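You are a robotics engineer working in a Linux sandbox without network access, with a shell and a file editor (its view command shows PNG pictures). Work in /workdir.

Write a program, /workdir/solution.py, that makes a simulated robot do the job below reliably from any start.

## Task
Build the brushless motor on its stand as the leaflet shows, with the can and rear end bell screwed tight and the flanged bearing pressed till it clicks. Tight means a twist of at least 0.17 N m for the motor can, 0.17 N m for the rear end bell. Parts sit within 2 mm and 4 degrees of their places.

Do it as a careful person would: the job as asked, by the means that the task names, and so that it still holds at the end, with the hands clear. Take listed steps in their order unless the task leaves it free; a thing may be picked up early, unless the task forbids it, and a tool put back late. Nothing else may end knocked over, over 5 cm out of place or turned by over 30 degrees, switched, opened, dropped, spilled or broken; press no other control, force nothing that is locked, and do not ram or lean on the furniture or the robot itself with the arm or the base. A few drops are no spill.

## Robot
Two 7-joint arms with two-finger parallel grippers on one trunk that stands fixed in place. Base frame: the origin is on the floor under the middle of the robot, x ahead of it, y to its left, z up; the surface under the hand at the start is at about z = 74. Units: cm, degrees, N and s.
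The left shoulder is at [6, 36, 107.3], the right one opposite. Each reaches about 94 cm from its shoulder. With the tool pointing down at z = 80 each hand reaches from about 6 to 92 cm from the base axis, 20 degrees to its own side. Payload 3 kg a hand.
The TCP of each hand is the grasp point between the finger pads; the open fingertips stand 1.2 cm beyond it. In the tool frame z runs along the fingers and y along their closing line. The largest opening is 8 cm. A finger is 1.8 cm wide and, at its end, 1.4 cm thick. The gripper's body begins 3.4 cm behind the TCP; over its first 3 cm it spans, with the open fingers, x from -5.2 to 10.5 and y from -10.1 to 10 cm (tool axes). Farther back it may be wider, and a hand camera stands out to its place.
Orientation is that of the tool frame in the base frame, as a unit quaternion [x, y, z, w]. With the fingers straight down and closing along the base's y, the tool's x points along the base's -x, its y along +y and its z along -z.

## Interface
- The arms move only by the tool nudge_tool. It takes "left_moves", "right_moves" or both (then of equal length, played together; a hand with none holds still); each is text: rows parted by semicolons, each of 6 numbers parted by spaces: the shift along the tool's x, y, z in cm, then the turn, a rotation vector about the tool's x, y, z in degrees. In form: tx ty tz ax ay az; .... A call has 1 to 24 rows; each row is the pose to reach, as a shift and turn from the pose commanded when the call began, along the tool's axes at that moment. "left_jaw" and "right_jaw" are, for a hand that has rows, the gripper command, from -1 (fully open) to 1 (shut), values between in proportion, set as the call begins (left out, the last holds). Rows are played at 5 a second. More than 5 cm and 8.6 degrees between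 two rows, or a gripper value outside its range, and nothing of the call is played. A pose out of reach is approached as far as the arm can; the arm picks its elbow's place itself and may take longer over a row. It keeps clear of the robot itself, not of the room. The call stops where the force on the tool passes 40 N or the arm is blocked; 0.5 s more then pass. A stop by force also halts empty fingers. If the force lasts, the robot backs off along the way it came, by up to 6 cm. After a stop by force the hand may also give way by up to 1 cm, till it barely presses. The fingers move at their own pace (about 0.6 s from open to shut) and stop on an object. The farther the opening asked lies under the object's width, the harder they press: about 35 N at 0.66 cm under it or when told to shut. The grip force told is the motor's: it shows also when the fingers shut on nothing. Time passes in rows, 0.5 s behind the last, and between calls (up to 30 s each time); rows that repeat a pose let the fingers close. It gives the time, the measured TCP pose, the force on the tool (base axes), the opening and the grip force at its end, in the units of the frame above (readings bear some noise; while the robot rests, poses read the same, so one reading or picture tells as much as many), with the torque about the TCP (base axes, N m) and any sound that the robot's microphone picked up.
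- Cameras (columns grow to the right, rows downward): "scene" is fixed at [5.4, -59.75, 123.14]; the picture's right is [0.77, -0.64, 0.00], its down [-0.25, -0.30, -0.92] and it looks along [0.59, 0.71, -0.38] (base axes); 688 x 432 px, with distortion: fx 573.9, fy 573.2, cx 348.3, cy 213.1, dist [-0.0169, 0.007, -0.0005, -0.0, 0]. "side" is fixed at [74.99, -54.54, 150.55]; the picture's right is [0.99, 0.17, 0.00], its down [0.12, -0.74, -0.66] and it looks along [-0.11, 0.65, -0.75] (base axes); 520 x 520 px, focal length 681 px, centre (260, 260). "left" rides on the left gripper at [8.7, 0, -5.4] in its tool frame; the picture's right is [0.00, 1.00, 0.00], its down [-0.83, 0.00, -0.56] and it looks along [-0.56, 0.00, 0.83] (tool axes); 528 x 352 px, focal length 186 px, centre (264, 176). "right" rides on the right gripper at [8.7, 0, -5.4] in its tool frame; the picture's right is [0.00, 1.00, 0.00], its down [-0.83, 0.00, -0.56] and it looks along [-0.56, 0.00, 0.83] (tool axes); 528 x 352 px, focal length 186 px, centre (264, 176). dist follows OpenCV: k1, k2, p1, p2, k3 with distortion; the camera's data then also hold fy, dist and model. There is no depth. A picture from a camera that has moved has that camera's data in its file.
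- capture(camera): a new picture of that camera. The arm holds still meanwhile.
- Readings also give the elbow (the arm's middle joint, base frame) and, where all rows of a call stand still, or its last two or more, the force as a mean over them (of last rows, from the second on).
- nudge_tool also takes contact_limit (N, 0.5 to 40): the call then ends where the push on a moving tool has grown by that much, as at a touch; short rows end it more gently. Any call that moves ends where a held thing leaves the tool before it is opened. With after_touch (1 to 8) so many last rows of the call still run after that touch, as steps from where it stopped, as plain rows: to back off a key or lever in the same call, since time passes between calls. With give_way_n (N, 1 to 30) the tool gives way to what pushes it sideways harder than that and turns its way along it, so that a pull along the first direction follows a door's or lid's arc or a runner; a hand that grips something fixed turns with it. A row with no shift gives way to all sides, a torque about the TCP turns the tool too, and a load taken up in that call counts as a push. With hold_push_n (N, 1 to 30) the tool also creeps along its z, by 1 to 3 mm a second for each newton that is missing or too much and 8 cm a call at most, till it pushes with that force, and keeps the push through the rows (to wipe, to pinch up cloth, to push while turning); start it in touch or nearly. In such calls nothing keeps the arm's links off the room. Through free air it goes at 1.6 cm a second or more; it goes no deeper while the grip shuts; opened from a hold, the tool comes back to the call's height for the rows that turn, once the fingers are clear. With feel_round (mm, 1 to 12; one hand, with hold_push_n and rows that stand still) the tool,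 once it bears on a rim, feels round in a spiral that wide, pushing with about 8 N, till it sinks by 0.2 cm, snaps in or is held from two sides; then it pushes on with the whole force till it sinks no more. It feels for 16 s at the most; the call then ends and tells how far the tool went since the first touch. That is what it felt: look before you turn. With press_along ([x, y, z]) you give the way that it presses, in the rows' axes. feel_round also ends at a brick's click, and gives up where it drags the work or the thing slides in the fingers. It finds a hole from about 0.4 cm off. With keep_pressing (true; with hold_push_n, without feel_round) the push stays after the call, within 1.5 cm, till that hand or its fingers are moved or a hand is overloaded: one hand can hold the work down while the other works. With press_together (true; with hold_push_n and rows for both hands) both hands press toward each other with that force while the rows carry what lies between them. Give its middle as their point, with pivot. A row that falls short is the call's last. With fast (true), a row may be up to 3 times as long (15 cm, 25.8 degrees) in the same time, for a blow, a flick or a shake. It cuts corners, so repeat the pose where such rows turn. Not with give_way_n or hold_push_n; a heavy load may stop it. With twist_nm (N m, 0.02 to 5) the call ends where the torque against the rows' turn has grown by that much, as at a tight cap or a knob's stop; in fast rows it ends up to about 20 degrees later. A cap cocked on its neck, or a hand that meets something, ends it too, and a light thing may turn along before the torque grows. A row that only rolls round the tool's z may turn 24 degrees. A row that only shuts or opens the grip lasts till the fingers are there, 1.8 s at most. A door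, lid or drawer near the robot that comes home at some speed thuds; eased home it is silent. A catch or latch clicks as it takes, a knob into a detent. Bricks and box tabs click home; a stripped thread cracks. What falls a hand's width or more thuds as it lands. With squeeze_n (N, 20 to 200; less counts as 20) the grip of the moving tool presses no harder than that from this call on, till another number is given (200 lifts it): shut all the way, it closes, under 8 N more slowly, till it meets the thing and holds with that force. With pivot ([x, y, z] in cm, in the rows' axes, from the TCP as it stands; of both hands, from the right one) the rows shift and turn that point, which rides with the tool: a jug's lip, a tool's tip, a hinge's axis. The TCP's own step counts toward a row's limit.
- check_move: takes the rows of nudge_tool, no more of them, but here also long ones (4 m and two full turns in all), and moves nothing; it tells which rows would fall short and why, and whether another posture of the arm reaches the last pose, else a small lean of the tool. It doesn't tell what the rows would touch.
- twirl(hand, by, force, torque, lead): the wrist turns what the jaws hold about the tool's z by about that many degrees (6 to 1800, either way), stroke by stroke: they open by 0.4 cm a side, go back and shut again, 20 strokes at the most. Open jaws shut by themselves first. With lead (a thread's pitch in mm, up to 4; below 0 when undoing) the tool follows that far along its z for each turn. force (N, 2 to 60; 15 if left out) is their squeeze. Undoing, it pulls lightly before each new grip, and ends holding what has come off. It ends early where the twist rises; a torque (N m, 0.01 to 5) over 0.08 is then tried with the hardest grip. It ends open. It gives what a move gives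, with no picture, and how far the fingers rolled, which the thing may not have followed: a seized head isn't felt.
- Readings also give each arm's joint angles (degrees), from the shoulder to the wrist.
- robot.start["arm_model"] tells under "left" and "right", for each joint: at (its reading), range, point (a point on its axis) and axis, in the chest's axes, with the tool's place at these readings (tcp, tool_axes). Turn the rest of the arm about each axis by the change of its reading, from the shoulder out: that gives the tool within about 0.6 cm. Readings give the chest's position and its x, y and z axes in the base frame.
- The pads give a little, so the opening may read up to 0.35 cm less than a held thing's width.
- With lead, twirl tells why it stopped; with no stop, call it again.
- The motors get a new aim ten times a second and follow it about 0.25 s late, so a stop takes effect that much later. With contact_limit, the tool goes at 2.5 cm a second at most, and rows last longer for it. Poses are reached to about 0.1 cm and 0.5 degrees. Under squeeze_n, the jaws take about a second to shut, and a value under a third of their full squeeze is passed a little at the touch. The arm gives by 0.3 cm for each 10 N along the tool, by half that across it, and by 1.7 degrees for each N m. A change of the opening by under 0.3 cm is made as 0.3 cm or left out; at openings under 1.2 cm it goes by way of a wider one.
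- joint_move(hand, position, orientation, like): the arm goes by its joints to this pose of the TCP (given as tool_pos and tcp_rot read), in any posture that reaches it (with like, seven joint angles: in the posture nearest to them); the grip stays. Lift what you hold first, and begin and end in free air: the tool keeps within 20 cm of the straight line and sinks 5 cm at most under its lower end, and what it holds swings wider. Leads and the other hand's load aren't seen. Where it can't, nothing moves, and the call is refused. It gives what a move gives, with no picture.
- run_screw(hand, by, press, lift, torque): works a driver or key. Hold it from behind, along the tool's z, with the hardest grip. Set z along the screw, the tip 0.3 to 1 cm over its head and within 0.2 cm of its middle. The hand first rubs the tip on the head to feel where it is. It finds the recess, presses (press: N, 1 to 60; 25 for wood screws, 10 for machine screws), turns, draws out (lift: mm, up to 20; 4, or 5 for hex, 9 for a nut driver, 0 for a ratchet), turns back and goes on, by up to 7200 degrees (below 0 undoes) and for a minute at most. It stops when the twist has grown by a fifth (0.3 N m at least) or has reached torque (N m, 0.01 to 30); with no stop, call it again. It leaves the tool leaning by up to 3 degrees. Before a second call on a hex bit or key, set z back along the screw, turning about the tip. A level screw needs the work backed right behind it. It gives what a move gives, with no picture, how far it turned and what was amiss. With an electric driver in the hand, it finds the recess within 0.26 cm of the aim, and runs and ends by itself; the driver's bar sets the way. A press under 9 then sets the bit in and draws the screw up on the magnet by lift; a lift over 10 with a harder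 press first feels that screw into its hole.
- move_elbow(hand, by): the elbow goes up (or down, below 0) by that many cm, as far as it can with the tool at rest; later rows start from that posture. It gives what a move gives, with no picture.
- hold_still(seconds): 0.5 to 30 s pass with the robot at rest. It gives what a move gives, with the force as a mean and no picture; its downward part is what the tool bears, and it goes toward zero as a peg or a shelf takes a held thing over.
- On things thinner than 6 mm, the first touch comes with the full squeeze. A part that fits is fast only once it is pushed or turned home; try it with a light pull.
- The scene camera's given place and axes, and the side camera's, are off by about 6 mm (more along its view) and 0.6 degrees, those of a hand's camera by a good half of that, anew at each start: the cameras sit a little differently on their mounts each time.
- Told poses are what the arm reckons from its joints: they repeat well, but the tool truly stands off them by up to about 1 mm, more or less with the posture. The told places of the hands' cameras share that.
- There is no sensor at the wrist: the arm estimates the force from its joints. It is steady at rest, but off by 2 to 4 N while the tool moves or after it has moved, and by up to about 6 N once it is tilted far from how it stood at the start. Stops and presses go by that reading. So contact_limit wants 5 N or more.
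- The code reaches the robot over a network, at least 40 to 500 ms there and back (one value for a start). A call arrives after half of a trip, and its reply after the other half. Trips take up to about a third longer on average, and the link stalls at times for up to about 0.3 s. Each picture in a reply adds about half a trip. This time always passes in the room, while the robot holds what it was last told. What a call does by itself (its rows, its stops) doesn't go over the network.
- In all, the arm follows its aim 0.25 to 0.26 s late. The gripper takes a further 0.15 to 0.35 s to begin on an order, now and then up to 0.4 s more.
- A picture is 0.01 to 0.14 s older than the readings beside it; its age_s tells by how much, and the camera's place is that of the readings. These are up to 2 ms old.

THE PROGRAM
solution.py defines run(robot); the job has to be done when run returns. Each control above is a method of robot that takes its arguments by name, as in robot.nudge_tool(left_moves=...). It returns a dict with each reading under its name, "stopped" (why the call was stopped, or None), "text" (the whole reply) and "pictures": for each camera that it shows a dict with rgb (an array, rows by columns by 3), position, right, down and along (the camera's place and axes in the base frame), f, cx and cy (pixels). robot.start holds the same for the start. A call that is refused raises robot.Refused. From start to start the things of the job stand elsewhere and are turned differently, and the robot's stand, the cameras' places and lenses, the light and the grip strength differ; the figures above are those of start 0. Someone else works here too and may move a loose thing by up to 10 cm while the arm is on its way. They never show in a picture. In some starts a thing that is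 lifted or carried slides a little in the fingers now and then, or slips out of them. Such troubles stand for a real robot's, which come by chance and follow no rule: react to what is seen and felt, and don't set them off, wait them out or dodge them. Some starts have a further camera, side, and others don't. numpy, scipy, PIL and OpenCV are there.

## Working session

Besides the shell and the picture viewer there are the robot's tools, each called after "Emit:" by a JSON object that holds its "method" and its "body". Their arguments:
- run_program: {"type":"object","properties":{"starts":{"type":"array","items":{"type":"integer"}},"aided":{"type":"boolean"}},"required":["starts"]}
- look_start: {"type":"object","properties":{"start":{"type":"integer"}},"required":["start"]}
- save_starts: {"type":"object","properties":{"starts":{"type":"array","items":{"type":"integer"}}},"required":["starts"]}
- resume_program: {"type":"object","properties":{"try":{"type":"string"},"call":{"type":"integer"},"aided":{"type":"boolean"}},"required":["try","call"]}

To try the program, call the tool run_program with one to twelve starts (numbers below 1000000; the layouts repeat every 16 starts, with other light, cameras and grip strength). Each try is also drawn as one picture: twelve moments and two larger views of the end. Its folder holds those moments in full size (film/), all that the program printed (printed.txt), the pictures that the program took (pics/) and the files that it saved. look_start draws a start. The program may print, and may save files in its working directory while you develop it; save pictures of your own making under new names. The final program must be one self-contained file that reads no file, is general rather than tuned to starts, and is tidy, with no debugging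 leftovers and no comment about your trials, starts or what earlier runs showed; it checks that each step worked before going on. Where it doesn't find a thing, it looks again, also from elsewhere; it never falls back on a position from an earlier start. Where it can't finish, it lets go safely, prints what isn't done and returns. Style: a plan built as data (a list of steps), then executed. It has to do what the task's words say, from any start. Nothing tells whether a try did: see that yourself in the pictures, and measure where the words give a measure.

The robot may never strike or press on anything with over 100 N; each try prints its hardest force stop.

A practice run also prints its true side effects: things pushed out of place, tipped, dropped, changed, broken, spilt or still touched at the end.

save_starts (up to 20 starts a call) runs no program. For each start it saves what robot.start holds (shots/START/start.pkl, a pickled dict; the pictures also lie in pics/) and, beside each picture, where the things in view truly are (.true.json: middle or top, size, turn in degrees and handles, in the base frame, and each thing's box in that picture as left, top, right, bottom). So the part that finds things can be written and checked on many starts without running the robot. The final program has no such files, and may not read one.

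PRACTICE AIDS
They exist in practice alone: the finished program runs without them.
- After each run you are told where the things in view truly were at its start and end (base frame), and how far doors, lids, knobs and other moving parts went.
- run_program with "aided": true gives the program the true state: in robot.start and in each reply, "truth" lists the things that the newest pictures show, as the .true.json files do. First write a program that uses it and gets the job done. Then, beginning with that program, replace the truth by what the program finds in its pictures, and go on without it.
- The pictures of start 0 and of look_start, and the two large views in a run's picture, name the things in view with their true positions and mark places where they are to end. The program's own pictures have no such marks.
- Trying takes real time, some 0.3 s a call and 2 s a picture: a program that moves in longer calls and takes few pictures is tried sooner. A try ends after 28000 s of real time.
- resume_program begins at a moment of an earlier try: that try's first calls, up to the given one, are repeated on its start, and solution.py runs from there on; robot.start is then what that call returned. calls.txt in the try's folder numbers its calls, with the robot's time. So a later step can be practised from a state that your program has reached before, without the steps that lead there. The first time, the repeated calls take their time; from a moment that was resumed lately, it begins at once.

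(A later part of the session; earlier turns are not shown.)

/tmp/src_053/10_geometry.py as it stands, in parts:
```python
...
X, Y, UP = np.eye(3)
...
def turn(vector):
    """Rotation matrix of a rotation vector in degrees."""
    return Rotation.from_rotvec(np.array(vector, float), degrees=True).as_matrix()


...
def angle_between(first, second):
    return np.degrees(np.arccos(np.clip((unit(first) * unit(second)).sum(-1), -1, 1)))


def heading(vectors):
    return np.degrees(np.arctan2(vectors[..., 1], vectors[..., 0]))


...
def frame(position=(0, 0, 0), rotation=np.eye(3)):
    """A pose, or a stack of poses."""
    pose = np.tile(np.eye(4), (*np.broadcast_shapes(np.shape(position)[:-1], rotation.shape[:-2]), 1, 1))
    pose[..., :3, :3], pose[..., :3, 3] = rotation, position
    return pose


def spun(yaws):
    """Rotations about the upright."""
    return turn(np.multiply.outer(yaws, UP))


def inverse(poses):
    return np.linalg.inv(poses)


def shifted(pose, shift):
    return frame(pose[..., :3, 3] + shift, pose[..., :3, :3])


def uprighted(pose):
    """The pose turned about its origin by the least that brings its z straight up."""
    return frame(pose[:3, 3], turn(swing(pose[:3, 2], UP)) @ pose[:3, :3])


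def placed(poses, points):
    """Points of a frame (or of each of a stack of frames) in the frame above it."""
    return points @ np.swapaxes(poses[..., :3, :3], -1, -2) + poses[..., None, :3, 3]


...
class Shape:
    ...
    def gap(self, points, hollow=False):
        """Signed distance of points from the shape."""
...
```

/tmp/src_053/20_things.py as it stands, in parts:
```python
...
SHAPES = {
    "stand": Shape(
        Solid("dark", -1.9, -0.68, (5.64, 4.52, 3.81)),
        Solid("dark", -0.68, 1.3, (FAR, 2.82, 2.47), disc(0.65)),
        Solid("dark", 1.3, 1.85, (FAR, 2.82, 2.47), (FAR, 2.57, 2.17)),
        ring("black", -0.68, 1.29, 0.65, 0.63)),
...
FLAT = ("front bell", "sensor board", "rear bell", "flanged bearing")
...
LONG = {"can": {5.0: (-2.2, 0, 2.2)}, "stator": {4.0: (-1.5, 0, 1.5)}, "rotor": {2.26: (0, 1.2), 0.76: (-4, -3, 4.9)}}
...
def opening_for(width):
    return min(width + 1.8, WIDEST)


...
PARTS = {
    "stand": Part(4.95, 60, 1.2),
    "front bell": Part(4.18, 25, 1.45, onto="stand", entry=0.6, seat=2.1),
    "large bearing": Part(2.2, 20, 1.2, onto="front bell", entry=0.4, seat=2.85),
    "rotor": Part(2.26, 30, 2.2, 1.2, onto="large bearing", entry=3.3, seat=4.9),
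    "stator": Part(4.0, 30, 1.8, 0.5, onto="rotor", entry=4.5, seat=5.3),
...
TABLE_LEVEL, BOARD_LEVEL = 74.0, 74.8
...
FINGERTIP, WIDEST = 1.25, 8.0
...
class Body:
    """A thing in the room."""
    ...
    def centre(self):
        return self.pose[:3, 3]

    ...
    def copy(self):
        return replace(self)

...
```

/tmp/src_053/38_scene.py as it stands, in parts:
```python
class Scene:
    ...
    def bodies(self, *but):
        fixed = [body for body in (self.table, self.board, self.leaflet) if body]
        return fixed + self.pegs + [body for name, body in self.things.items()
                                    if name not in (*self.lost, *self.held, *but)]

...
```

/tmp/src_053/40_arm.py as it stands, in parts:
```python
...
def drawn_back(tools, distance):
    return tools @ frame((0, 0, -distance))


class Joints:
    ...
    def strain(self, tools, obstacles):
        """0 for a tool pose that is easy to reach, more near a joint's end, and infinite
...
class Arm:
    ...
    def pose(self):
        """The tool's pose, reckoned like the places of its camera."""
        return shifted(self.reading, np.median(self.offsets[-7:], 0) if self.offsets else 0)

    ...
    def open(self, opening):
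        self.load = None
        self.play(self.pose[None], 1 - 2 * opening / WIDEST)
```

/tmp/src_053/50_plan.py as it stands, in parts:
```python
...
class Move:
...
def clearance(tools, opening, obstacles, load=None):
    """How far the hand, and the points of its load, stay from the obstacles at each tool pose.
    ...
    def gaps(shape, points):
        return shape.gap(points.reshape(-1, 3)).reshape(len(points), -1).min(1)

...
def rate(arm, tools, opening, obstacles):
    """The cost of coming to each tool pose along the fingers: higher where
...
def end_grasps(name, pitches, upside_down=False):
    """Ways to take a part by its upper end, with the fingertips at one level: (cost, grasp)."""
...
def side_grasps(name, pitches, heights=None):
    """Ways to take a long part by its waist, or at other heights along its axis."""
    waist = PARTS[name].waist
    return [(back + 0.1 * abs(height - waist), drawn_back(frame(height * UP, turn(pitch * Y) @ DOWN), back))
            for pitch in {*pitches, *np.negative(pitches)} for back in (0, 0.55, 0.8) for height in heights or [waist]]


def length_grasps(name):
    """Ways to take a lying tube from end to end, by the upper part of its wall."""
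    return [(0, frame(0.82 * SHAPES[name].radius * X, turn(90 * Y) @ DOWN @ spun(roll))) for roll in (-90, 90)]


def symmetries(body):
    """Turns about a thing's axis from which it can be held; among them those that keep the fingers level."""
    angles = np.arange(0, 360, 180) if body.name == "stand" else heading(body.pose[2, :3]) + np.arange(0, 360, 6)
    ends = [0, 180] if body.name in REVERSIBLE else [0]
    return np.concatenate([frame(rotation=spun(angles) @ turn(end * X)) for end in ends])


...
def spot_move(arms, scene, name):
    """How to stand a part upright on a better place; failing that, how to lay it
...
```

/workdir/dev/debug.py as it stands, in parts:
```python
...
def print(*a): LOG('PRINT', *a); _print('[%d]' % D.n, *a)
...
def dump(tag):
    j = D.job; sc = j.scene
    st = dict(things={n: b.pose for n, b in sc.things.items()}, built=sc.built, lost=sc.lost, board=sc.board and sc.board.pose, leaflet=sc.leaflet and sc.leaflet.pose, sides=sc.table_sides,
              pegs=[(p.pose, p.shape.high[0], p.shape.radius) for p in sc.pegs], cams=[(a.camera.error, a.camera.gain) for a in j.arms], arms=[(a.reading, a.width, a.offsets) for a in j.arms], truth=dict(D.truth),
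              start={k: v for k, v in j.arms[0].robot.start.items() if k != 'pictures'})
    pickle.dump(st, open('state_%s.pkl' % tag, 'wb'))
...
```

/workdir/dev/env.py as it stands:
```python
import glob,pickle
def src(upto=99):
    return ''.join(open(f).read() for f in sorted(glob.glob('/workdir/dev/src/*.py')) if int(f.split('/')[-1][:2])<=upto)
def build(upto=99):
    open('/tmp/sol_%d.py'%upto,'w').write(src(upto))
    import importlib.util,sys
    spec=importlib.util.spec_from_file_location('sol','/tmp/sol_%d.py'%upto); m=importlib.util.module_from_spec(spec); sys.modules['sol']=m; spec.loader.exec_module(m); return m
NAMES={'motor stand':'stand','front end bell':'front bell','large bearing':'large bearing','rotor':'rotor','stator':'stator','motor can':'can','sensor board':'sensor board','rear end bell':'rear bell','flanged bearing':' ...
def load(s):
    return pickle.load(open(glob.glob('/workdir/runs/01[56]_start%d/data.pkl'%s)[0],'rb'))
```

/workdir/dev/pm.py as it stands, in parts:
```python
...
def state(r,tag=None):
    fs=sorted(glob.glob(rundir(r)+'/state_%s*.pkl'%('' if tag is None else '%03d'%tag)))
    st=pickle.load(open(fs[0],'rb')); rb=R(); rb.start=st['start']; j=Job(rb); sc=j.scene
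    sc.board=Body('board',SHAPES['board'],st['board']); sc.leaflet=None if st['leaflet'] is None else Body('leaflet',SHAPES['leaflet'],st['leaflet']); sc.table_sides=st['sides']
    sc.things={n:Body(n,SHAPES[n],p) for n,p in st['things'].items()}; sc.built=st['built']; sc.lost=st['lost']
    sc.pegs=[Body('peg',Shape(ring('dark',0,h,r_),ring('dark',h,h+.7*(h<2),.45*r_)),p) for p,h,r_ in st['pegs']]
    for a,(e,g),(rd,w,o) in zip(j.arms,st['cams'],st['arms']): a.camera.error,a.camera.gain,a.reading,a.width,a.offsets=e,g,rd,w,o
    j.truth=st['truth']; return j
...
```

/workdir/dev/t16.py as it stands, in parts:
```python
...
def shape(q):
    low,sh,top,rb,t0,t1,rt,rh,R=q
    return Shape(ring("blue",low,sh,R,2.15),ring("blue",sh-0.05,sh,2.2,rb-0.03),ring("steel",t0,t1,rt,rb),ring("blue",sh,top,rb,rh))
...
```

View /workdir/runs/053_start86/film/11_536s.png

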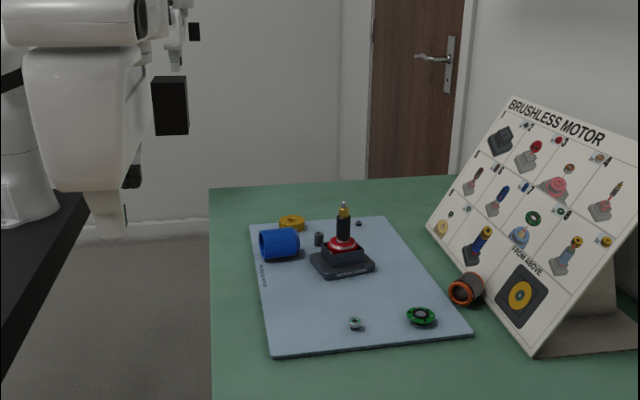

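```bash
cd /workdir/dev; cat src/38_scene.py; cat mk.py | head -120
```

```text
class Scene:
    """Where everything is, as far as the pictures have shown."""

    def __init__(self):
        self.table = Body("table", SHAPES["table"], frame((60, 0, TABLE_LEVEL)))
        self.board = self.leaflet = self.table_sides = None
        self.pegs, self.things, self.built = [], {}, ["stand"]
        self.lost, self.held = set(MARKS), set()
        self.mistakes = {name: [] for name in MARKS}

    @property
    def motor(self):
        """The stand and what has been built on it."""
        return [self.things[name] for name in self.built]

    def bodies(self, *but):
        fixed = [body for body in (self.table, self.board, self.leaflet) if body]
        return fixed + self.pegs + [body for name, body in self.things.items()
                                    if name not in (*self.lost, *self.held, *but)]

    def obstacles(self):
        """All bodies but those in the hands, the lost ones too where they were last seen."""
        return self.bodies() + [body for name, body in self.things.items() if name in self.lost]

    def map_out(self, views):
        """Calibrate the cameras on the board, and find the table's sides and the leaflet."""
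        for camera in dict.fromkeys(view.camera for view in views):
            colours = [view.colour_at(placed(self.board.pose, grid(range(-12, 13), range(-19, 20), [0])))
                       for view in views if view.camera is camera]
            camera.gain = np.float32(BOARD_COLOUR / np.mean(colours, 0))
        fit(views, [([self.board], BOARD_DOUBT)], [self.table], reaches=(10, 8, 6, 4, 3, 2), calibrate=True)
        evidence = Evidence(views)
        self.table_sides, self.leaflet = evidence.table_sides(), find_leaflet(evidence, self.board)

    def calibrate(self, views):
        free = [([body], [0.3, 0.3, 0.1] + [0.01 if abs(body.axis[2]) > 0.9999 else 4] * 2 + [4])
                for name, body in self.things.items() if name not in self.lost]
        fit(views, [([self.board], BOARD_DOUBT)] + free, self.bodies(), reaches=(3, 2, 1.5), calibrate=True)

    def check(self, views, *but):
        """Count as lost what the views should show plainly and do not."""
        for name, body in self.things.items():
            near = [view for view in views if np.linalg.norm(view.eye - body.centre) < 20 + 4 * body.shape.extent]
            if near and name not in (*but, *self.lost, *self.held, *self.built[1:]):
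                trial = body.copy()
                fit(near, [([trial], [0.15] * 3 + [1] * 3)], self.bodies(name), reaches=(3, 2))
                share, length = agreement(near, trial, self.bodies(name))
                if (share < 0.65 * LEAST_AGREEMENT and length > 40
                        and Evidence(near).score(pattern_of(body.shape), body.pose[None])[0] < 0):
                    self.lose(name)

    def lose(self, name):
        self.lost |= set(self.built) if name in self.built else {name}

    def seek(self, views):
        """Search the views for whatever is lost."""
        evidence = Evidence(views)
        evidence.confine(self.table_sides)
        for body in self.bodies():
            if body.shape.extent < 10:
                evidence.discount(body)
        for name in [name for name in MARKS if name in self.lost and name not in self.built[1:]]:
            if self.leaflet:
                (evidence.screen if name in VIVID else evidence.explain)(self.leaflet)
            shape = self.motor_shape() if name == "stand" and self.built[1:] else SHAPES[name]
            body = find(evidence, name, shape, self.bodies(), self.hints(name), self.mistakes[name])
            if body:
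                evidence.explain(*self.enter(body))

    def motor_shape(self):
        """The stand with what has been built on it, as one thing."""
        heights = [body.centre[2] - self.things["stand"].centre[2] for body in self.motor]
        return Shape(*(replace(solid, low=solid.low + height, high=solid.high + height)
                       for body, height in zip(self.motor, heights) for solid in body.shape.solids))

    def hints(self, name):
        """Where a thing was last seen, and where a part may have come down if it fell over the motor."""
        hints = [self.things[name].pose] if name in self.things else []
        if PARTS[name].onto in set(self.built) - self.lost:
            hints += [shifted(self.seat(name, frame()), height * UP) for height in np.linspace(0, PARTS[name].entry, 3)]
        return hints

    def enter(self, body):
        """Note where a thing was found; gives it, with what it bears or stands on."""
        group = self.motor if body.name == "stand" and "stand" in self.things else [self.things.setdefault(body.name, body)]
        if body.name == "stand" and body.pose[:3, 0] @ group[0].pose[:3, 0] < 0:
            body.pose = body.pose @ frame(rotation=spun(180))
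        carry(group, body.pose)
        self.lost -= {member.name for member in group}
        holds, height, radius = PEGS.get(body.name, (None,) * 3)
        if height and body.axis[2] > 0.99 and abs(body.foot - BOARD_LEVEL - holds) < 0.2:
            peg = Shape(ring("dark", 0, height, radius), ring("dark", height, height + 0.7 * bool(holds), 0.45 * radius))
            self.pegs.append(Body("peg", peg, frame((*body.centre[:2], BOARD_LEVEL))))
            return group + self.pegs[-1:]
        return group

    def sight(self, views, name):
        """Refine a loose thing's pose from close by; whether the newest view has it there."""
        body, others, found = self.things[name], self.bodies(name), []
        for guise in guises(name, body.pose):
            trial = Body(name, body.shape, guise)
            refine(views, trial, others, doubt=0.2, reaches=(6, 4, 2, 1.5))
            share, length = agreement(views[-1:], trial, others)
            if share > LEAST_AGREEMENT * (1 if len(views) == 1 else 0.7) and length > 15:
                handicap = 0.07 * (guise is not body.pose) + 0.12 * (trial.axis[2] < body.axis[2] - 1)
                share, length = agreement(views, trial, others)
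                found.append(((share - handicap - 0.4) * (length if name in FLAT else 1), trial.pose))
        if found:
            body.pose = best_of(found, -np.inf)
        return bool(found) and not Evidence(views).lacks_seal(body)

    def sight_motor(self, views):
        """The same for the stand with all that is on it.  The stand's own glossy sides are
        too vague for this, so it goes by the parts, or at first by the stand's bore."""
        stand, *parts = motor = self.motor
        level = min(np.array([TABLE_LEVEL, BOARD_LEVEL]) - stand.shape.bottom - stand.centre[2], key=abs) * UP
        marks = [mark.copy() for mark in parts] or [Body("bore", SHAPES["bore"], stand.pose)]
        first, others = marks[0].pose, self.bodies(*self.built[1:])
        carry(marks, shifted(first, level))
        fit(views, [(marks, [0.3, 0.3, 0.05, 0.01, 0.01, 0.01])], others, reaches=(6, 4, 2, 1.5))
        shares, lengths = np.transpose([agreement(views[-1:], mark, others + marks) for mark in marks])
        there = shares @ lengths >= (0.35 if parts else 0.22) * lengths.sum() or lengths.sum() < 12
        if there:
            carry(motor, shifted(stand.pose, marks[0].centre - first[:3, 3]))
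        return there

    def seat(self, name, near):
        """The upright pose of a part in its seat that is turned most like another pose."""
        stand, part = self.things["stand"], PARTS[name]
        rotation = uprighted(near)[:3, :3]
        if name in KEYED:
            rotation = spun(wrapped(heading(stand.pose[:3, 0]) - heading(rotation[:, 0]), 180)) @ rotation
        return frame((*self.things[part.onto].centre[:2], stand.centre[2] + part.seat), rotation)

    def near_seat(self, name, shift=0.9, tilt=30, spin=10):
        body = self.things[name]
        if name in REVERSIBLE and body.axis[2] < 0:
            body.pose = body.pose @ frame(rotation=turn(180 * X))
        miss = twist_between(self.seat(name, body.pose), body.pose)
        return np.linalg.norm(miss[:3]) < shift and np.linalg.norm(miss[3:5]) < tilt and abs(miss[5]) < spin

    def sight_seated(self, views, name):
        """Whether a part that has just been let go sits in its place.  If so, it counts as built in,
        and it shows that the motor is there even though it hides the rest."""
        body, found = self.things[name], []
        miss = inverse(self.seat(name, body.pose)) @ body.pose
        self.lost.discard(name)
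        motor_shows = self.sight_motor(views)
        seat = self.seat(name, body.pose)
        shift, tilt = (0.15, 4) if name == "large bearing" else (0.1, 2)
        for start, handicap in ((seat, 0), (seat @ miss, 0.1)):
            body.pose = start
            fit(views, [([body], [shift] * 3 + [tilt, tilt, 2])], self.bodies(), reaches=(4, 3, 2, 1.5))
            found.append((agreement(views, body, self.bodies())[0] - handicap, body.pose))
        share, body.pose = ranked(found)[0]
        if share < LEAST_AGREEMENT or Evidence(views).lacks_seal(body):
            self.lose(name)
        elif self.near_seat(name, 0.25 if name in THIN else 0.33, tilt + 2.2, 6):
            body.pose = seat
            self.built.append(name)
            self.lost -= set(self.built)
            return True
        if not motor_shows:
            self.lose("stand")
        return False

    def short_of_home(self, name):
        return self.things[name].centre[2] - (self.things["stand"].centre[2] + PARTS[name].seat - PARTS[name].run)

    def sink(self, name, by=FAR):
        """Note that a part has gone deeper, at the most till it is home."""
        self.things[name].pose = shifted(self.things[name].pose, -min(by, self.short_of_home(name)) * UP)
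import sys; sys.path.insert(0,'/workdir/dev')
from env import src
s=src()
if 'final' not in sys.argv:
    s+=open('/workdir/dev/debug.py').read()
    if len(sys.argv)>1: s=s.replace('DROP = 0\n','DROP = %s\n'%sys.argv[1])
compile(s,'solution.py','exec'); open('/workdir/solution.py','w').write(s); print(len(s.splitlines()),'lines')
```

```bash
cd /workdir/dev; cat src/40_arm.py | head -150; cat > t86.py <<'E'
from pm import *
j=state('051_start70',None); sc=j.scene
print(sc.built, sc.lost, 'leaflet', sc.leaflet.pose[:3,3], heading(sc.leaflet.pose[:3,1]), 'board', sc.board.centre, heading(sc.board.pose[:3,0]))
st=sc.things['stator']
print('stator', st.centre, st.axis)
for yaw in (39,-141,-51):
    st.pose=frame((83.1,-13.9,76.0), spun(yaw)@turn(90*Y))
    print(yaw, st.axis, 'gap to leaflet', sc.leaflet.gap(placed(st.pose, st.shape.hull)).min(), 'board', sc.board.gap(placed(st.pose, st.shape.hull)).min())
    t=time.time(); m=spot_move(j.arms,sc,'stator'); print(' spot',m.cost, m and m.arm.name, time.time()-t)
    turns=symmetries(st)
    for label,ways,width in (('side',side_grasps('stator',range(45,136,15),(-1.5,0,1.5)),4.0),('len',length_grasps('stator'),4.66)):
        tools=np.concatenate([st.pose@turns@g for _,g in ways])
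        lean=angle_between(tools[:,:3,2],-UP); tools=tools[lean<63]
        room=np.min([clearance(drawn_back(tools,b),opening_for(width),sc.bodies()) for b in (0,2.4,6)],0)
        for a in j.arms:
            s=np.max([a.joints.strain(drawn_back(tools,b),sc.bodies()) for b in (0,6)],0)
            print('  ',label,a.name,len(tools),'reach',np.isfinite(s).sum(),'room',(room>.25).sum(),'both',(np.isfinite(s)&(room>.25)).sum(),'best room of reachable',room[np.isfinite(s)].max() if np.isfinite(s).any() else None)
E
python t86.py
```

```text
# ---------------------------------------------------------------- the arms

DOWN = np.diag([-1.0, 1.0, -1.0])
STROKE, LEAD, STIFF = 192, 0.1, 0.25


class Trouble(Exception):
    """Something did not go as planned; the step is worth another attempt."""


def tool_pose(position, yaw=0, lean=(0, 0, 0)):
    return frame(position, turn(lean) @ spun(yaw) @ DOWN)


def attitude(poses):
    """The lean (a rotation vector) and the yaw of tool poses."""
    lean = swing(-UP, poses[..., :3, 2])
    return lean, heading(-(turn(-lean) @ poses[..., :3, :3])[..., 0])


def drawn_back(tools, distance):
    return tools @ frame((0, 0, -distance))


class Joints:
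    """An arm's joints, to tell beforehand how easily it reaches a pose."""
    moving, girth = [0, 1, 3, 4, 5, 6], 8.5
    limits = np.array([(-150, 150), (-90, 92), (-90, 90), (46, 166), (-125, 125), (12, 168), (-197, 107)])
    easy = np.array([(-120, 120), (-70, 70), (-90, 90), (75, 150), (-80, 80), (35, 140), (-170, 80)])

    def __init__(self, start, name):
        model = start["arm_model"][name]
        chest = frame(start["chest position"], np.transpose(start["chest axes"]))
        self.at = np.array(model["at"])
        self.axes, self.points = unit(np.array(model["axis"])) @ chest[:3, :3].T, placed(chest, np.array(model["point"]))
        self.home = chest @ frame(model["tcp"], np.transpose(model["tool_axes"]))
        self.shoulder = self.points[1]
        self.other_arm = Body("resting arm", SHAPES["resting arm"], frame((18, -41 * np.sign(self.shoulder[1]), 100)))
        self.roll_sense, self.middle_roll = np.sign(self.axes[6, 2]), np.mean(model["range"][6])
        self.middle_yaw = (attitude(self.home)[1] - self.bearing(self.home)
                           + self.roll_sense * (self.middle_roll - self.at[6]))

    def bearing(self, tools):
        return heading(tools[..., :3, 3] - self.shoulder)

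    def spare_yaw(self, tools):
        """How far the tools are yawed from the middle of the wrist's range."""
        return wrapped(attitude(tools)[1] - self.bearing(tools) - self.middle_yaw)

    def yaw(self, tools):
        """Their yaws, counted so that the wrist can turn evenly from one to another."""
        return self.bearing(tools) + self.middle_yaw + self.spare_yaw(tools)

    def forward(self, angles):
        pose, axes, points = frame(np.zeros((len(angles), 3))), [], []
        for axis, point, change in zip(self.axes, self.points, (angles - self.at).T):
            axes.append(pose[:, :3, :3] @ axis)
            points.append(placed(pose, point[None])[:, 0])
            rotation = turn(np.outer(change, axis))
            pose = pose @ frame(point - rotation @ point, rotation)
        return pose @ self.home, np.stack(axes, 1), np.stack(points, 1)

    def strain(self, tools, obstacles):
        """0 for a tool pose that is easy to reach, more near a joint's end, and infinite
        beyond it or where the wrist or the forearm would come up against something."""
        angles = np.tile([0.0, 25, 0, 100, 0, 55, 0], (len(tools), 1))
        angles[:, 0] = np.sign(self.axes[0, 2]) * self.bearing(tools)
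        angles[:, 6] = self.middle_roll + self.roll_sense * self.spare_yaw(tools)
        for _ in range(16):
            pose, axes, points = self.forward(angles)
            miss = np.c_[tools[:, :3, 3] - pose[:, :3, 3], turn_of(tools[:, :3, :3] @ np.swapaxes(pose[:, :3, :3], 1, 2))]
            slopes = np.concatenate([np.radians(np.cross(axes, pose[:, None, :3, 3] - points)), axes], 2)[:, self.moving]
            step = np.linalg.solve(slopes @ np.swapaxes(slopes, 1, 2) + 0.002 * np.eye(6), slopes @ miss[..., None])[..., 0]
            angles[:, self.moving] += step / np.maximum(np.abs(step).max(1, keepdims=True) / 20, 1)
        over = ((angles - np.clip(angles, *self.easy.T))[..., None] / (self.limits - self.easy + 1e-9)).max(2)
        links = np.concatenate([points[:, 5] + along * (points[:, 3] - points[:, 5]) + aside * axes[:, 5]
                                for along in (0, 0.2, 0.4, 0.6) for aside in (-9, 0, 9)] + [drawn_back(tools, 16)[:, :3, 3]])
        room = np.min([body.gap(links) for body in (*obstacles, self.other_arm)], 0).reshape(-1, len(tools)).min(0)
        return np.where((np.abs(miss).max(1) < 0.3) & (over.max(1) < 1) & (room > self.girth), (over ** 2).sum(1), np.inf)


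class Arm:
    """One arm with its gripper and its camera."""

    def __init__(self, robot, name):
        self.robot, self.name = robot, name
        self.side = 1 if name == "left" else -1
        self.joints, self.camera = Joints(robot.start, name), Camera()
        self.rest, self.haven = tool_pose((40, 40 * self.side, 104)), (52, 18 * self.side)
        self.offsets, self.aim, self.mishaps = [], self.rest, []
        self.load = self.hold = self.errand = None
        self.heard, self.leaning = "", False
        self._read(robot.start)

    def _read(self, reply):
        def value(key):
            return np.array(reply[f"{self.name}_{key}"], float)
        self.reading = frame(value("tool_pos"), Rotation.from_quat(value("tcp_rot")).as_matrix())
        self.force, self.moment, self.width = value("ft_force"), value("moment"), float(value("gripper_width"))
        self.angles = value("joint angles")
        self.heard += "".join(line for line in reply["text"].splitlines() if "heard" in line or "left the tool" in line)
        if self.load:
            self.load.pose = self.pose @ self.hold

    @property
    def pose(self):
        """The tool's pose, reckoned like the places of its camera."""
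        return shifted(self.reading, np.median(self.offsets[-7:], 0) if self.offsets else 0)

    @property
    def at_work(self):
        return np.linalg.norm(self.pose[:3, 3] - self.rest[:3, 3]) > 3

    @property
    def holding(self):
        return self.width > 0.5 * self.errand.width and "left the tool" not in self.heard

    @property
    def clicked(self):
        return "snap" in self.heard or "click" in self.heard

    def meeting_pose(self, roll):
        """The tool's pose in front of the robot, where it points at the other hand."""
        return tool_pose((52, 0, 101), (roll - 20) * self.side, -90 * self.side * X)

    def misgivings(self, tools):
        """How much has gone wrong before near each of these tool poses."""
        mishaps = np.reshape(self.mishaps, (-1, 1, 4, 4))
        apart = np.linalg.norm(tools[:, :3, 3] - mishaps[..., :3, 3], axis=2) / 10
        askew = np.linalg.norm(tools[:, :3, :3] - mishaps[..., :3, :3], axis=(2, 3))
        return np.exp(-apart ** 2 - askew ** 2).sum(0)

    def look(self):
        view = View(self.robot.capture(camera=self.name)["pictures"][self.name], self.camera, self.width, self.load)
        self.offsets.append(view.tool[:3, 3] - self.reading[:3, 3])
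        return view

    def play(self, poses, jaw=None, **options):
        """Run through poses; gives why the arm stopped, or None."""
        self.aim = poses[-1]
        if jaw is not None:
            options[f"{self.name}_jaw"] = jaw
        for rows in np.array_split(poses, -(-len(poses) // 24)):
            text = "; ".join(" ".join(f"{value:.3f}" for value in twist_between(self.pose, row)) for row in rows)
            reply = self.robot.nudge_tool(**{f"{self.name}_moves": text}, **options)
            self._read(reply)
            if self.load and not self.holding:
                raise Trouble(f"the {self.load.name} slipped out of the fingers")
['stand'] set() leaflet [85.85 -7.86 74.  ] 86.93231837746228 board [66.29 -2.07 74.8 ] -0.23712884193894432
stator [82.7  -7.7  76.01] [ 1.   -0.01 -0.02]
39 [0.78 0.63 0.  ] gap to leaflet 0.10551384862506552 board 0.17379372457056763
 spot inf Move(cost=inf, arm=None, symmetry=None, grasp=None, width=0, goal=None, to_seat=False, origin=None, troubled=False) 4.696662902832031
   side left 4860 reach 0 room 2 both 0 best room of reachable None
   side right 4860 reach 948 room 2 both 0 best room of reachable 0.04753180261894735
   len left 84 reach 0 room 0 both 0 best room of reachable None
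   len right 84 reach 24 room 0 both 0 best room of reachable -0.25840261756039345
-141 [-0.78 -0.63  0.  ] gap to leaflet 0.11114607257280795 board 0.2347563641659835
 spot inf Move(cost=inf, arm=None, symmetry=None, grasp=None, width=0, goal=None, to_seat=False, origin=None, troubled=False) 4.816929817199707
   side left 4860 reach 0 room 2 both 0 best room of reachable None
   side right 4860 reach 948 room 2 both 0 best room of reachable 0.04753180261894557
   len left 84 reach 0 room 0 both 0 best room of reachable None
   len right 84 reach 24 room 0 both 0 best room of reachable -0.2584026175603988
-51 [ 0.63 -0.78  0.  ] gap to leaflet 0.1504504937911264 board 0.27668338357731836
 spot inf Move(cost=inf, arm=None, symmetry=None, grasp=None, width=0, goal=None, to_seat=False, origin=None, troubled=False) 4.894873857498169
   side left 4860 reach 0 room 0 both 0 best room of reachable None
   side right 4860 reach 1216 room 0 both 0 best room of reachable 0.12691608568792817
   len left 84 reach 0 room 2 both 0 best room of reachable None
   len right 84 reach 18 room 2 both 0 best room of reachable -0.3586787690295498
```

```bash
cd /workdir/dev; nproc; ls -d ../runs/05[012]_* | xargs -n1 basename | tr '\n' ' '; sed -n 150,300p src/40_arm.py; cat env.py
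```

```text
2
050_start60 051_start45 051_start48 051_start49 051_start54 051_start57 051_start60 051_start67 051_start69 051_start70 051_start71 051_start72 051_start73 052_start48 052_start60 052_start74 052_start75 052_start76 052_start77 052_start78 052_start79 052_start80 052_start81 052_start82 052_start83                 raise Trouble(f"the {self.load.name} slipped out of the fingers")
            if "leant on" in reply["text"] and not self.leaning:
                self.leaning, self.errand = True, self.errand and self.errand.undone()
                raise Trouble(f"the {self.name} arm leant on something")
            self.leaning = "leant on" in reply["text"]
            if reply["stopped"] or "out of reach" in reply["text"]:
                return reply["stopped"] or "out of reach"
        return None

    def line(self, start, end, pace=3.0):
        """Poses from one pose to another, short enough to be rows."""
        ends = np.array([start, end])
        ends = np.c_[ends[:, :3, 3], attitude(ends)[0], self.joints.yaw(ends)]
        change = ends[1] - ends[0]
        count = 1 + int(max(np.linalg.norm(change[:3]) / pace, (np.linalg.norm(change[3:6]) + abs(change[6])) / 7.5))
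        steps = np.linspace(*ends, count + 1)[1:]
        return tool_pose(steps[:, :3], steps[:, 6], steps[:, 3:6])

    def follow(self, poses, opening=None):
        """Go through free air."""
        goal = poses[-1]
        for _ in range(2):
            if self.play(np.r_[poses, [goal]], None if opening is None else 1 - 2 * opening / WIDEST):
                break
            if (np.abs(twist_between(self.pose, goal)) < (0.6, 0.6, 0.6, 4, 4, 4)).all():
                return
            poses = self.line(self.pose, goal)
        raise Trouble(f"the {self.name} arm did not get where it was going")

    def move(self, goal, pace=3.0):
        self.follow(self.line(self.pose, goal, pace))

    def unwind(self):
        """At rest: undo the swivel that the upper arm has gathered on its ways."""
        if abs(self.angles[2]) > 15:
            self._read(self.robot.joint_move(
                hand=self.name, position=list(self.rest[:3, 3]), like=list(self.angles * (0, 1, 0, 1, 0, 1, 0)),
                orientation=list(Rotation.from_matrix(self.rest[:3, :3]).as_quat())))

    def settle(self, goal):
        """Come exactly to a pose close by."""
        for _ in range(3):
            miss = twist_between(self.pose, self.steady(goal))
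            if np.linalg.norm(miss[:3]) < 0.06 and np.linalg.norm(miss[3:]) < 0.1:
                break
            self.move(self.steady(goal), 1)

    def steady(self, goal):
        """A goal without a turn too slight for the wrist to follow; the load's foot still gets to its place."""
        if np.linalg.norm(twist_between(self.pose, goal)[3:]) > 1:
            return goal
        foot = placed(self.hold, self.load.shape.bottom * UP[None]) if self.load else np.zeros((1, 3))
        return shifted(self.pose, (placed(goal, foot) - placed(self.pose, foot))[0])

    def feel(self, goal, limit=6, pace=0.25):
        """Go slowly toward a pose; whether something was touched on the way."""
        return bool(self.play(self.line(self.pose, self.steady(goal), pace), contact_limit=limit))

    def feel_round(self, width):
        self.play(np.array([self.pose] * 3), hold_push_n=7, feel_round=width, press_along=list(-self.pose[2, :3]))

    def twist(self):
        """Turn clockwise by a stroke, bearing down along the thread; whether it got stiff on the way."""
        angles = np.linspace(0, STROKE, 25)[1:]
        return bool(self.play(self.pose @ frame(np.outer(2 * LEAD * angles / 360, UP), spun(angles)), twist_nm=STIFF))

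    def wring(self):
        """Turn clockwise in short steps, farther than a thread takes to come tight; the mean torque toward the end."""
        torques = []
        for _ in range(12):
            self.play(self.pose @ frame(rotation=spun([4])))
            torques.append(self.moment[2])
        return np.mean(torques[4:])

    def take(self, body, errand):
        """Note that the fingers hold a body, which they have drawn to the middle between them."""
        hold = inverse(self.pose) @ body.pose
        hold[1, 3] = 0
        self.load, self.hold, self.errand, self.heard = body, hold, errand, ""

    def shut(self, squeeze):
        self.play(self.pose[None], 1, squeeze_n=squeeze)

    def open(self, opening):
        self.load = None
        self.play(self.pose[None], 1 - 2 * opening / WIDEST)
import glob,pickle
def src(upto=99):
    return ''.join(open(f).read() for f in sorted(glob.glob('/workdir/dev/src/*.py')) if int(f.split('/')[-1][:2])<=upto)
def build(upto=99):
    open('/tmp/sol_%d.py'%upto,'w').write(src(upto))
    import importlib.util,sys
    spec=importlib.util.spec_from_file_location('sol','/tmp/sol_%d.py'%upto); m=importlib.util.module_from_spec(spec); sys.modules['sol']=m; spec.loader.exec_module(m); return m
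NAMES={'motor stand':'stand','front end bell':'front bell','large bearing':'large bearing','rotor':'rotor','stator':'stator','motor can':'can','sensor board':'sensor board','rear end bell':'rear bell','flanged bearing':'flanged bearing','blue parts board':'board'}
def load(s):
    return pickle.load(open(glob.glob('/workdir/runs/01[56]_start%d/data.pkl'%s)[0],'rb'))
```

```bash
cd /workdir/dev; cat src/10_geometry.py | sed -n 1,140p; cat debug.py
```

```text
"""Build the brushless motor on its stand.

The hand cameras find every part by fitting simple solid models to the
pictures.  The job itself is the list of steps in PLAN, which run() works
through, checking each step before it goes on.  Units: cm, degrees, N.
"""
import functools
import itertools
from dataclasses import dataclass, replace

import cv2
import numpy as np
from scipy.sparse.csgraph import dijkstra
from scipy.spatial import ConvexHull
from scipy.spatial.transform import Rotation

# ---------------------------------------------------------------- poses

FAR = 1e3
X, Y, UP = np.eye(3)


def unit(vectors):
    return vectors / (np.linalg.norm(vectors, axis=-1, keepdims=True) + 1e-12)


def turn(vector):
    """Rotation matrix of a rotation vector in degrees."""
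    return Rotation.from_rotvec(np.array(vector, float), degrees=True).as_matrix()


def turn_of(matrix):
    return Rotation.from_matrix(matrix).as_rotvec(degrees=True)


def swing(start, end):
    """Rotation vector of the shortest turn from one direction to another."""
    return unit(np.cross(start, end)) * angle_between(start, end)[..., None]


def angle_between(first, second):
    return np.degrees(np.arccos(np.clip((unit(first) * unit(second)).sum(-1), -1, 1)))


def heading(vectors):
    return np.degrees(np.arctan2(vectors[..., 1], vectors[..., 0]))


def wrapped(angle, period=360):
    return (angle + period / 2) % period - period / 2


def frame(position=(0, 0, 0), rotation=np.eye(3)):
    """A pose, or a stack of poses."""
    pose = np.tile(np.eye(4), (*np.broadcast_shapes(np.shape(position)[:-1], rotation.shape[:-2]), 1, 1))
    pose[..., :3, :3], pose[..., :3, 3] = rotation, position
    return pose


def spun(yaws):
    """Rotations about the upright."""
    return turn(np.multiply.outer(yaws, UP))


def inverse(poses):
    return np.linalg.inv(poses)


def shifted(pose, shift):
    return frame(pose[..., :3, 3] + shift, pose[..., :3, :3])


def uprighted(pose):
    """The pose turned about its origin by the least that brings its z straight up."""
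    return frame(pose[:3, 3], turn(swing(pose[:3, 2], UP)) @ pose[:3, :3])


def placed(poses, points):
    """Points of a frame (or of each of a stack of frames) in the frame above it."""
    return points @ np.swapaxes(poses[..., :3, :3], -1, -2) + poses[..., None, :3, 3]


def twisted(pose, twist):
    """A pose shifted (cm) and turned (degrees) along its own axes."""
    return pose @ frame(twist[:3], turn(twist[3:]))


def twist_between(start, end):
    step = inverse(start) @ end
    return np.concatenate([step[:3, 3], turn_of(step[:3, :3])])


def grid(*axes):
    return np.array(list(itertools.product(*axes)), float)


# ---------------------------------------------------------------- shapes

@dataclass
class Solid:
    """An upright prism.  A section is (radius, half length, half width):
    what a circle and a rectangle have in common.  The inner one is hollow."""
    material: str
    low: float
    high: float
    outer: tuple
    inner: tuple = (0, 0, 0)
    middle: tuple = (0, 0)


def disc(radius):
    return (radius, FAR, FAR)


def ring(material, low, high, radius, bore=0):
    return Solid(material, low, high, disc(radius), disc(bore))


def box(material, xs, ys, zs):
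    return Solid(material, *zs, (FAR, np.ptp(xs) / 2, np.ptp(ys) / 2), middle=(np.mean(xs), np.mean(ys)))


def outline(section, spacing):
    """Points round a section, its corners among them."""
    radius, length, width = section
    corner = np.arctan2(width, length)
    count = max(24, 4 * int(2 * min(radius, max(length, width)) / spacing))
    angles = np.linspace(0, 2 * np.pi, count, endpoint=False) + 0.01
    angles = np.sort(np.r_[angles, corner, np.pi - corner, np.pi + corner, 2 * np.pi - corner])
    rays = np.c_[np.cos(angles), np.sin(angles)]
    return rays * np.minimum(radius, (np.array([length, width]) / np.abs(rays)).min(1))[:, None]


def section_gap(sections, flat):
    """Signed distance of points [N, S, 2] from S sections."""
    over = np.abs(flat) - sections[:, 1:]
    to_box = np.linalg.norm(np.maximum(over, 0), axis=-1) + np.minimum(over.max(-1), 0)
    return np.maximum(np.linalg.norm(flat, axis=-1) - sections[:, 0], to_box)




# ================= dev only
import pickle, time, traceback
np.set_printoptions(precision=2, suppress=True, linewidth=200)
_f = open('log.txt', 'w')
NAMES={'motor stand':'stand','front end bell':'front bell','large bearing':'large bearing','rotor':'rotor','stator':'stator','motor can':'can','sensor board':'sensor board','rear end bell':'rear bell','flanged bearing':'flanged bearing'}
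class D: n=0; truth={}; t=0; job=None; views=[]
def LOG(*a): _f.write('%d ' % D.n + ' '.join(str(x) for x in a) + '\n'); _f.flush()
_print = print
def print(*a): LOG('PRINT', *a); _print('[%d]' % D.n, *a)
KNOWN=('time:','left_','right_','chest ','left joints allow','right joints allow')
class Proxy:
    def __init__(s, r): s.r=r; s.start=r.start; s.Refused=r.Refused
    def __getattr__(s, m):
        def call(**kw):
            D.n += 1
            rep = getattr(s.r, m)(**kw)
            for t in rep.get('truth', []):
                if t['name'] in NAMES:
                    n=NAMES[t['name']]; D.truth[n] = t
            if m == 'joint_move': LOG('  . joint_move', rep[kw['hand']+'_tool_pos'], [round(x) for x in rep[kw['hand']+'_joint angles']], rep['stopped'])
            elif m != 'capture':
                h = 'left' if 'left_moves' in kw else 'right'
                ex = ' | '.join(l for l in rep['text'].split('\n') if not l.startswith(KNOWN)).replace("the commanded pose now lies on the row's line, as far along as the tool got",'').replace('the force on the tool changed by as much as was asked','TOUCH')
                LOG('  .', h[0], 'rows', kw[h+'_moves'].count(';')+1, {k: (round(v,2) if isinstance(v,float) else v) for k, v in kw.items() if 'moves' not in k and k!='press_along'}, rep[h+'_tool_pos'], 'f', rep[h+'_ft_force'], 'mz', rep[h+'_moment'][2], 'w', rep[h+'_gripper_width'], 't', rep['time'], 'J', [round(x) for x in rep[h+'_joint angles']], ex[:200])
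            return rep
        return call
def err(name):
    b = D.job.scene.things.get(name); t = D.truth.get(name)
    if b is None: return name + ' unknown'
    s = '%s est %s tilt %.1f' % (name, b.centre, angle_between(b.axis, UP))
    if t: s += ' ERR %s true tilt %s' % (b.centre - t['centre'], t.get('tilt'))
    return s
def dump(tag):
    j = D.job; sc = j.scene
    st = dict(things={n: b.pose for n, b in sc.things.items()}, built=sc.built, lost=sc.lost, board=sc.board and sc.board.pose, leaflet=sc.leaflet and sc.leaflet.pose, sides=sc.table_sides,
              pegs=[(p.pose, p.shape.high[0], p.shape.radius) for p in sc.pegs], cams=[(a.camera.error, a.camera.gain) for a in j.arms], arms=[(a.reading, a.width, a.offsets) for a in j.arms], truth=dict(D.truth),
              start={k: v for k, v in j.arms[0].robot.start.items() if k != 'pictures'})
    pickle.dump(st, open('state_%s.pkl' % tag, 'wb'))
def wrap(cls, name, after=None, before=None):
    fn = getattr(cls, name)
    def w(*a, **k):
        if before: before(*a, **k)
        r = fn(*a, **k)
        if after: after(r, *a, **k)
        return r
    setattr(cls, name, w); return w
def shares(views, bodies): return ['%.2f/%.0f' % agreement(views, b, D.job.scene.bodies()) for b in bodies]
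def _look(v, arm):
    cv2.imwrite('v%03d.jpg' % D.n, v.rgb[:, :, ::-1], [1, 97]); D.view = v
    pickle.dump(dict(told=v.told, f=v.focal, middle=v.middle, width=arm.width, arm=arm.name, error=arm.camera.error, gain=arm.camera.gain, truth=dict(D.truth), things={n: b.pose for n, b in D.job.scene.things.items()}), open('v%03d.pkl' % D.n, 'wb'))
wrap(Arm, 'look', _look)
wrap(Job, '__init__', lambda r, j, robot: setattr(D, 'job', j))
wrap(Scene, 'sight', lambda r, sc, v, n: LOG('sight', r, err(n), shares(v[-1:], [sc.things[n]])))
wrap(Scene, 'sight_motor', lambda r, sc, v: LOG('motor', r, err(sc.built[-1]), shares(v[-1:], sc.motor)))
wrap(Scene, 'sight_seated', lambda r, sc, v, n: LOG('SEATED', r, err(n), shares(v, [sc.things[n]]), D.truth.get(n, {}).get('centre')))
wrap(Scene, 'lose', lambda r, sc, n: LOG('LOST', n))
wrap(Scene, 'seek', lambda r, sc, v: LOG('seek: lost', sc.lost))
wrap(Job, 'sight_load', lambda r, j, a, v: LOG('load', err(a.load.name), 'hold', a.hold[:3, 3], setattr(v.load, 'pose', a.load.pose) or shares([v], [v.load])))
wrap(Job, 'pick', None, lambda j, n, m: LOG('PICK', n, m.arm.name, 'pitch %.0f' % angle_between(m.grasp[:3, 2], -UP), 'lean %.0f' % angle_between((j.scene.things[n].pose @ m.symmetry @ m.grasp)[:3, 2], -UP), 'to', m.goal[:3, 3], m.to_seat))
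_attempt = attempt
def attempt(robot, action, *a):
    LOG('=====', action.__name__, *a[1:], 'cpu %.0f' % time.process_time())
    ok = _attempt(robot, action, *a)
    if action.__name__ == 'survey':
        for n in MARKS: LOG('   ', err(n))
    if not ok or action.__name__ == 'survey': dump('%03d' % D.n)
    return ok
_run = run
def run(robot):
    try: _run(Proxy(robot))
    except Exception:
        LOG(traceback.format_exc()); dump('crash'); raise

DROP = 0
_follow = Arm.follow
D.dropped = set()
def follow(arm, poses, opening=None):
    if DROP and arm.load and arm.load.name not in D.dropped and arm.load.name != 'stand' and len(poses) > 5:
        if not hasattr(D, 'rng'): D.rng = np.random.default_rng(int(arm.robot.start['pictures']['left']['rgb'].sum()))
        D.dropped.add(arm.load.name)
        if D.rng.random() < DROP:
            k = D.rng.integers(0, len(poses) - 2); name = arm.load.name
            if k: arm.play(poses[:k])
            load, arm.load = arm.load, None
            arm.play(poses[k:k + 3], 1 - 2 * min(arm.width + 0.5, 8) / WIDEST); arm.play(arm.pose[None], 1)
            arm.load = load; load.pose = arm.pose @ arm.hold; arm.heard += 'left the tool'
            LOG('INJECTED', name, load.centre); raise Trouble(f"the {name} slipped out of the fingers (injected)")
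    _follow(arm, poses, opening)
Arm.follow = follow
wrap(Job, 'let_go', None, lambda j, a: a.errand.to_seat and LOG('LEFT', a.load.name, '%.2f' % (a.load.centre[2] - j.scene.seat(a.load.name, a.load.pose)[2, 3])))

def _yaws(robot):
    if 'truth' not in robot.start: return ''
    D.n += 1; d = {t['name']: t for t in robot.r.capture(camera='scene').get('truth', [])}
    y = [d[n]['yaw'] if n in d else np.nan for n in ('motor stand', 'front end bell', 'motor can', 'rear end bell')]
    return 'stand %.0f can-fb %.0f rb-can %.0f' % (y[0], wrapped(y[2] - y[1]), wrapped(y[3] - y[2]))
wrap(Arm, 'wring', lambda r, a: LOG('WRING %.2f' % r, 'w', a.width, 'left %.2f' % D.job.scene.short_of_home(D.job.scene.built[-1]), _yaws(a.robot)))
wrap(Arm, 'twist', lambda r, a: r and LOG('STIFF', _yaws(a.robot)))
```

```bash
cd /workdir/dev; cat > mc.py <<'E'
from pm import *
RUNS={int(d.split('start')[1])%16:os.path.basename(d) for d in sorted(glob.glob('/workdir/runs/05[12]_*')) if glob.glob(d+'/state_*')}
def rest(sc,name,xy,kind,yaw):
    sh=SHAPES[name]
    R={'lie':turn(90*Y),'up':np.eye(3),'down':turn(180*X)}[kind]
    b=Body(name,sh,frame((*xy,0),spun(yaw)@R))
    on=sc.board.gap(np.array([[*xy,74.0]]))[0]<0
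    b.pose=shifted(b.pose,((BOARD_LEVEL if on else TABLE_LEVEL)+0.01-b.foot)*UP)
    pts=placed(b.pose,sh.hull)
    if min(o.gap(pts).min() for o in sc.bodies(name))<-0.02: return None
    if placed(inverse(sc.leaflet.pose),b.centre[None])[0,0]>0: return None
    return b.pose
def samples(L,count,seed=0):
    j=state(RUNS[L]); sc=j.scene; rng=np.random.default_rng(L+100*seed)
    for name in ('stator','can','rotor','front bell','rear bell','sensor board','large bearing','flanged bearing'):
        if name not in sc.things: continue
        home=sc.things[name].pose.copy(); n=0
        for _ in range(400):
            if n>=count*(2 if name in LONG else 1): break
            kind='lie' if name in LONG else rng.choice(['up','up','down'] if name in FLAT else ['up'])
            t=rng.random()**2
            xy=home[:2,3]*(1-t)+t*sc.things['stand'].centre[:2]+rng.normal(0,6 if name in LONG else 3,2)
            p=rest(sc,name,xy,kind,rng.uniform(0,360))
            if p is None: continue
            n+=1; sc.things[name].pose=p
            yield j,name,kind
            sc.things[name].pose=home
def pickable(j,name,ways,width):
    b=j.scene.things[name]; tools=np.concatenate([b.pose@symmetries(b)@g for _,g in ways])
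    return any(np.isfinite(rate(a,tools,opening_for(width),j.scene.bodies())).any() for a in j.arms)
def can_pick(j,name,kind):
    if kind=='down': return pickable(j,name,end_grasps(name,(0,15,30,45),True),2*SHAPES[name].radius)
    if name not in LONG: return pickable(j,name,end_grasps(name,(0,15,30,45)),PARTS[name].width)
    return (any(pickable(j,name,side_grasps(name,range(45,136,15),h),w) for w,h in LONG[name].items())
        or (2*SHAPES[name].top<WIDEST and pickable(j,name,length_grasps(name),2*SHAPES[name].top)))
if __name__=='__main__':
    out=[]
    for L in sorted(RUNS)[int(sys.argv[1])::2]:
        for j,name,kind in samples(L,6):
            ok=can_pick(j,name,kind); b=j.scene.things[name]
            pts=placed(b.pose,b.shape.hull); gaps=sorted((round(o.gap(pts).min(),1),o.name) for o in j.scene.bodies(name) if o.name!='table' and not (o.name=='board' and b.foot>74.5))
            out.append((L,name,kind,ok,b.pose))
            if not ok: print(L,name,kind,b.centre,'%.0f'%heading(b.axis),gaps[:2],flush=True)
    pickle.dump(out,open('/tmp/mc%s.pkl'%sys.argv[1],'wb'))
    for n in dict.fromkeys(o[1] for o in out): print(n,sum(not o[3] for o in out if o[1]==n),'of',sum(o[1]==n for o in out))
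E
export OMP_NUM_THREADS=1 OPENBLAS_NUM_THREADS=1; python -c "from mc import *; print(sorted(RUNS))"; (timeout 560 python mc.py 0 > /tmp/mc0.txt 2>&1 & sleep 3; timeout 560 python mc.py 1 > /tmp/mc1.txt 2>&1; wait); cat /tmp/mc0.txt /tmp/mc1.txt | sed 's/np.float64//g'
```

```text
[0, 1, 2, 3, 5, 6, 7, 8, 9, 10, 11, 12, 13, 14, 15]
7 rotor lie [89.73 -5.15 75.13] 82 [((1.4), 'leaflet'), ((2.6), 'stand')]
7 rotor lie [86.34  2.55 75.13] 49 [((0.2), 'board'), ((0.8), 'stand')]
3 large bearing up [66.98 16.16 75.16] 0 [((1.7), 'peg'), ((2.0), 'can')]
6 rotor lie [61.69  8.06 75.93] 134 [((0.3), 'peg'), ((1.1), 'can')]
6 front bell up [59.21 -0.17 75.61] 0 [((0.3), 'stand'), ((0.8), 'can')]
8 stator lie [66.38  9.35 76.79] -127 [((0.3), 'rotor'), ((0.6), 'peg')]
```

```bash
cd /workdir/dev; cat > mc2.py <<'E'
from mc import *
def rolled(sc,name,rng,home):
    """a tube rolls till it meets something; a flat part slides a little"""
    kind='lie' if name in LONG else rng.choice(['up','up','down'] if name in FLAT else ['up'])
    t=rng.random()**2; yaw=rng.uniform(0,360)
    xy=home[:2,3]*(1-t)+t*sc.things['stand'].centre[:2]+rng.normal(0,2.5,2)
    p=rest(sc,name,xy,kind,yaw)
    if p is None: return None,kind
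    d=spun(yaw)[:2,1]*rng.choice([-1,1])
    for s in range(int(rng.uniform(0,60 if name in LONG else 12))):
        xy=xy+0.25*d; q=rest(sc,name,xy,kind,yaw)
        if q is None:
            if p[2,3]-SHAPES[name].radius>74.5 and sc.board.gap(np.array([[*xy,74.0]]))[0]>=0: continue
            break
        p=q
    return p,kind
def quick(j,name,kind):
    if name in LONG:
        for w,h in LONG[name].items():
            if pickable(j,name,side_grasps(name,(90,),(h[0] if name=='rotor' else 0,))[:1],w): return True
    return can_pick(j,name,kind)
if __name__=='__main__':
    out=[]
    for L in sorted(RUNS)[int(sys.argv[1])::2]:
        j=state(RUNS[L]); sc=j.scene; rng=np.random.default_rng(L)
        sc.table_sides
        order=['front bell','large bearing','rotor','stator','can','sensor board','rear bell','flanged bearing']
        for name in order:
            if name not in sc.things: continue
            home=sc.things[name].pose.copy(); n=0
            while n<(12 if name in LONG else 5):
                p,kind=rolled(sc,name,rng,home)
                if p is None: continue
                n+=1; sc.things[name].pose=p
                ok=quick(j,name,kind); b=sc.things[name]
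                pts=placed(b.pose,b.shape.hull); gaps=sorted((round(float(o.gap(pts).min()),1),o.name) for o in sc.bodies(name) if o.name!='table' and not (o.name=='board' and b.foot>74.5))
                out.append((L,name,kind,ok,{n_:t.pose for n_,t in sc.things.items()}))
                if not ok: print(L,name,kind,b.centre,'%.0f'%heading(b.axis),gaps[:2],flush=True)
            st=sc.things['stand']
            sc.things[name].pose=frame(st.centre+PARTS[name].seat*UP,uprighted(st.pose)[:3,:3])
        pickle.dump(out,open('/tmp/mcr%s.pkl'%sys.argv[1],'wb'))
    for n in dict.fromkeys(o[1] for o in out): print(n,sum(not o[3] for o in out if o[1]==n),'of',sum(o[1]==n for o in out))
E
export OMP_NUM_THREADS=1 OPENBLAS_NUM_THREADS=1; (python mc2.py 0 > /tmp/mc0.txt 2>&1 & sleep 3; python mc2.py 1 > /tmp/mc1.txt 2>&1; wait); cat /tmp/mc0.txt /tmp/mc1.txt
```

```text
Still running in the background as job /tmp/bash_jobs.1000/9f91738458cd (pid 13085).
```

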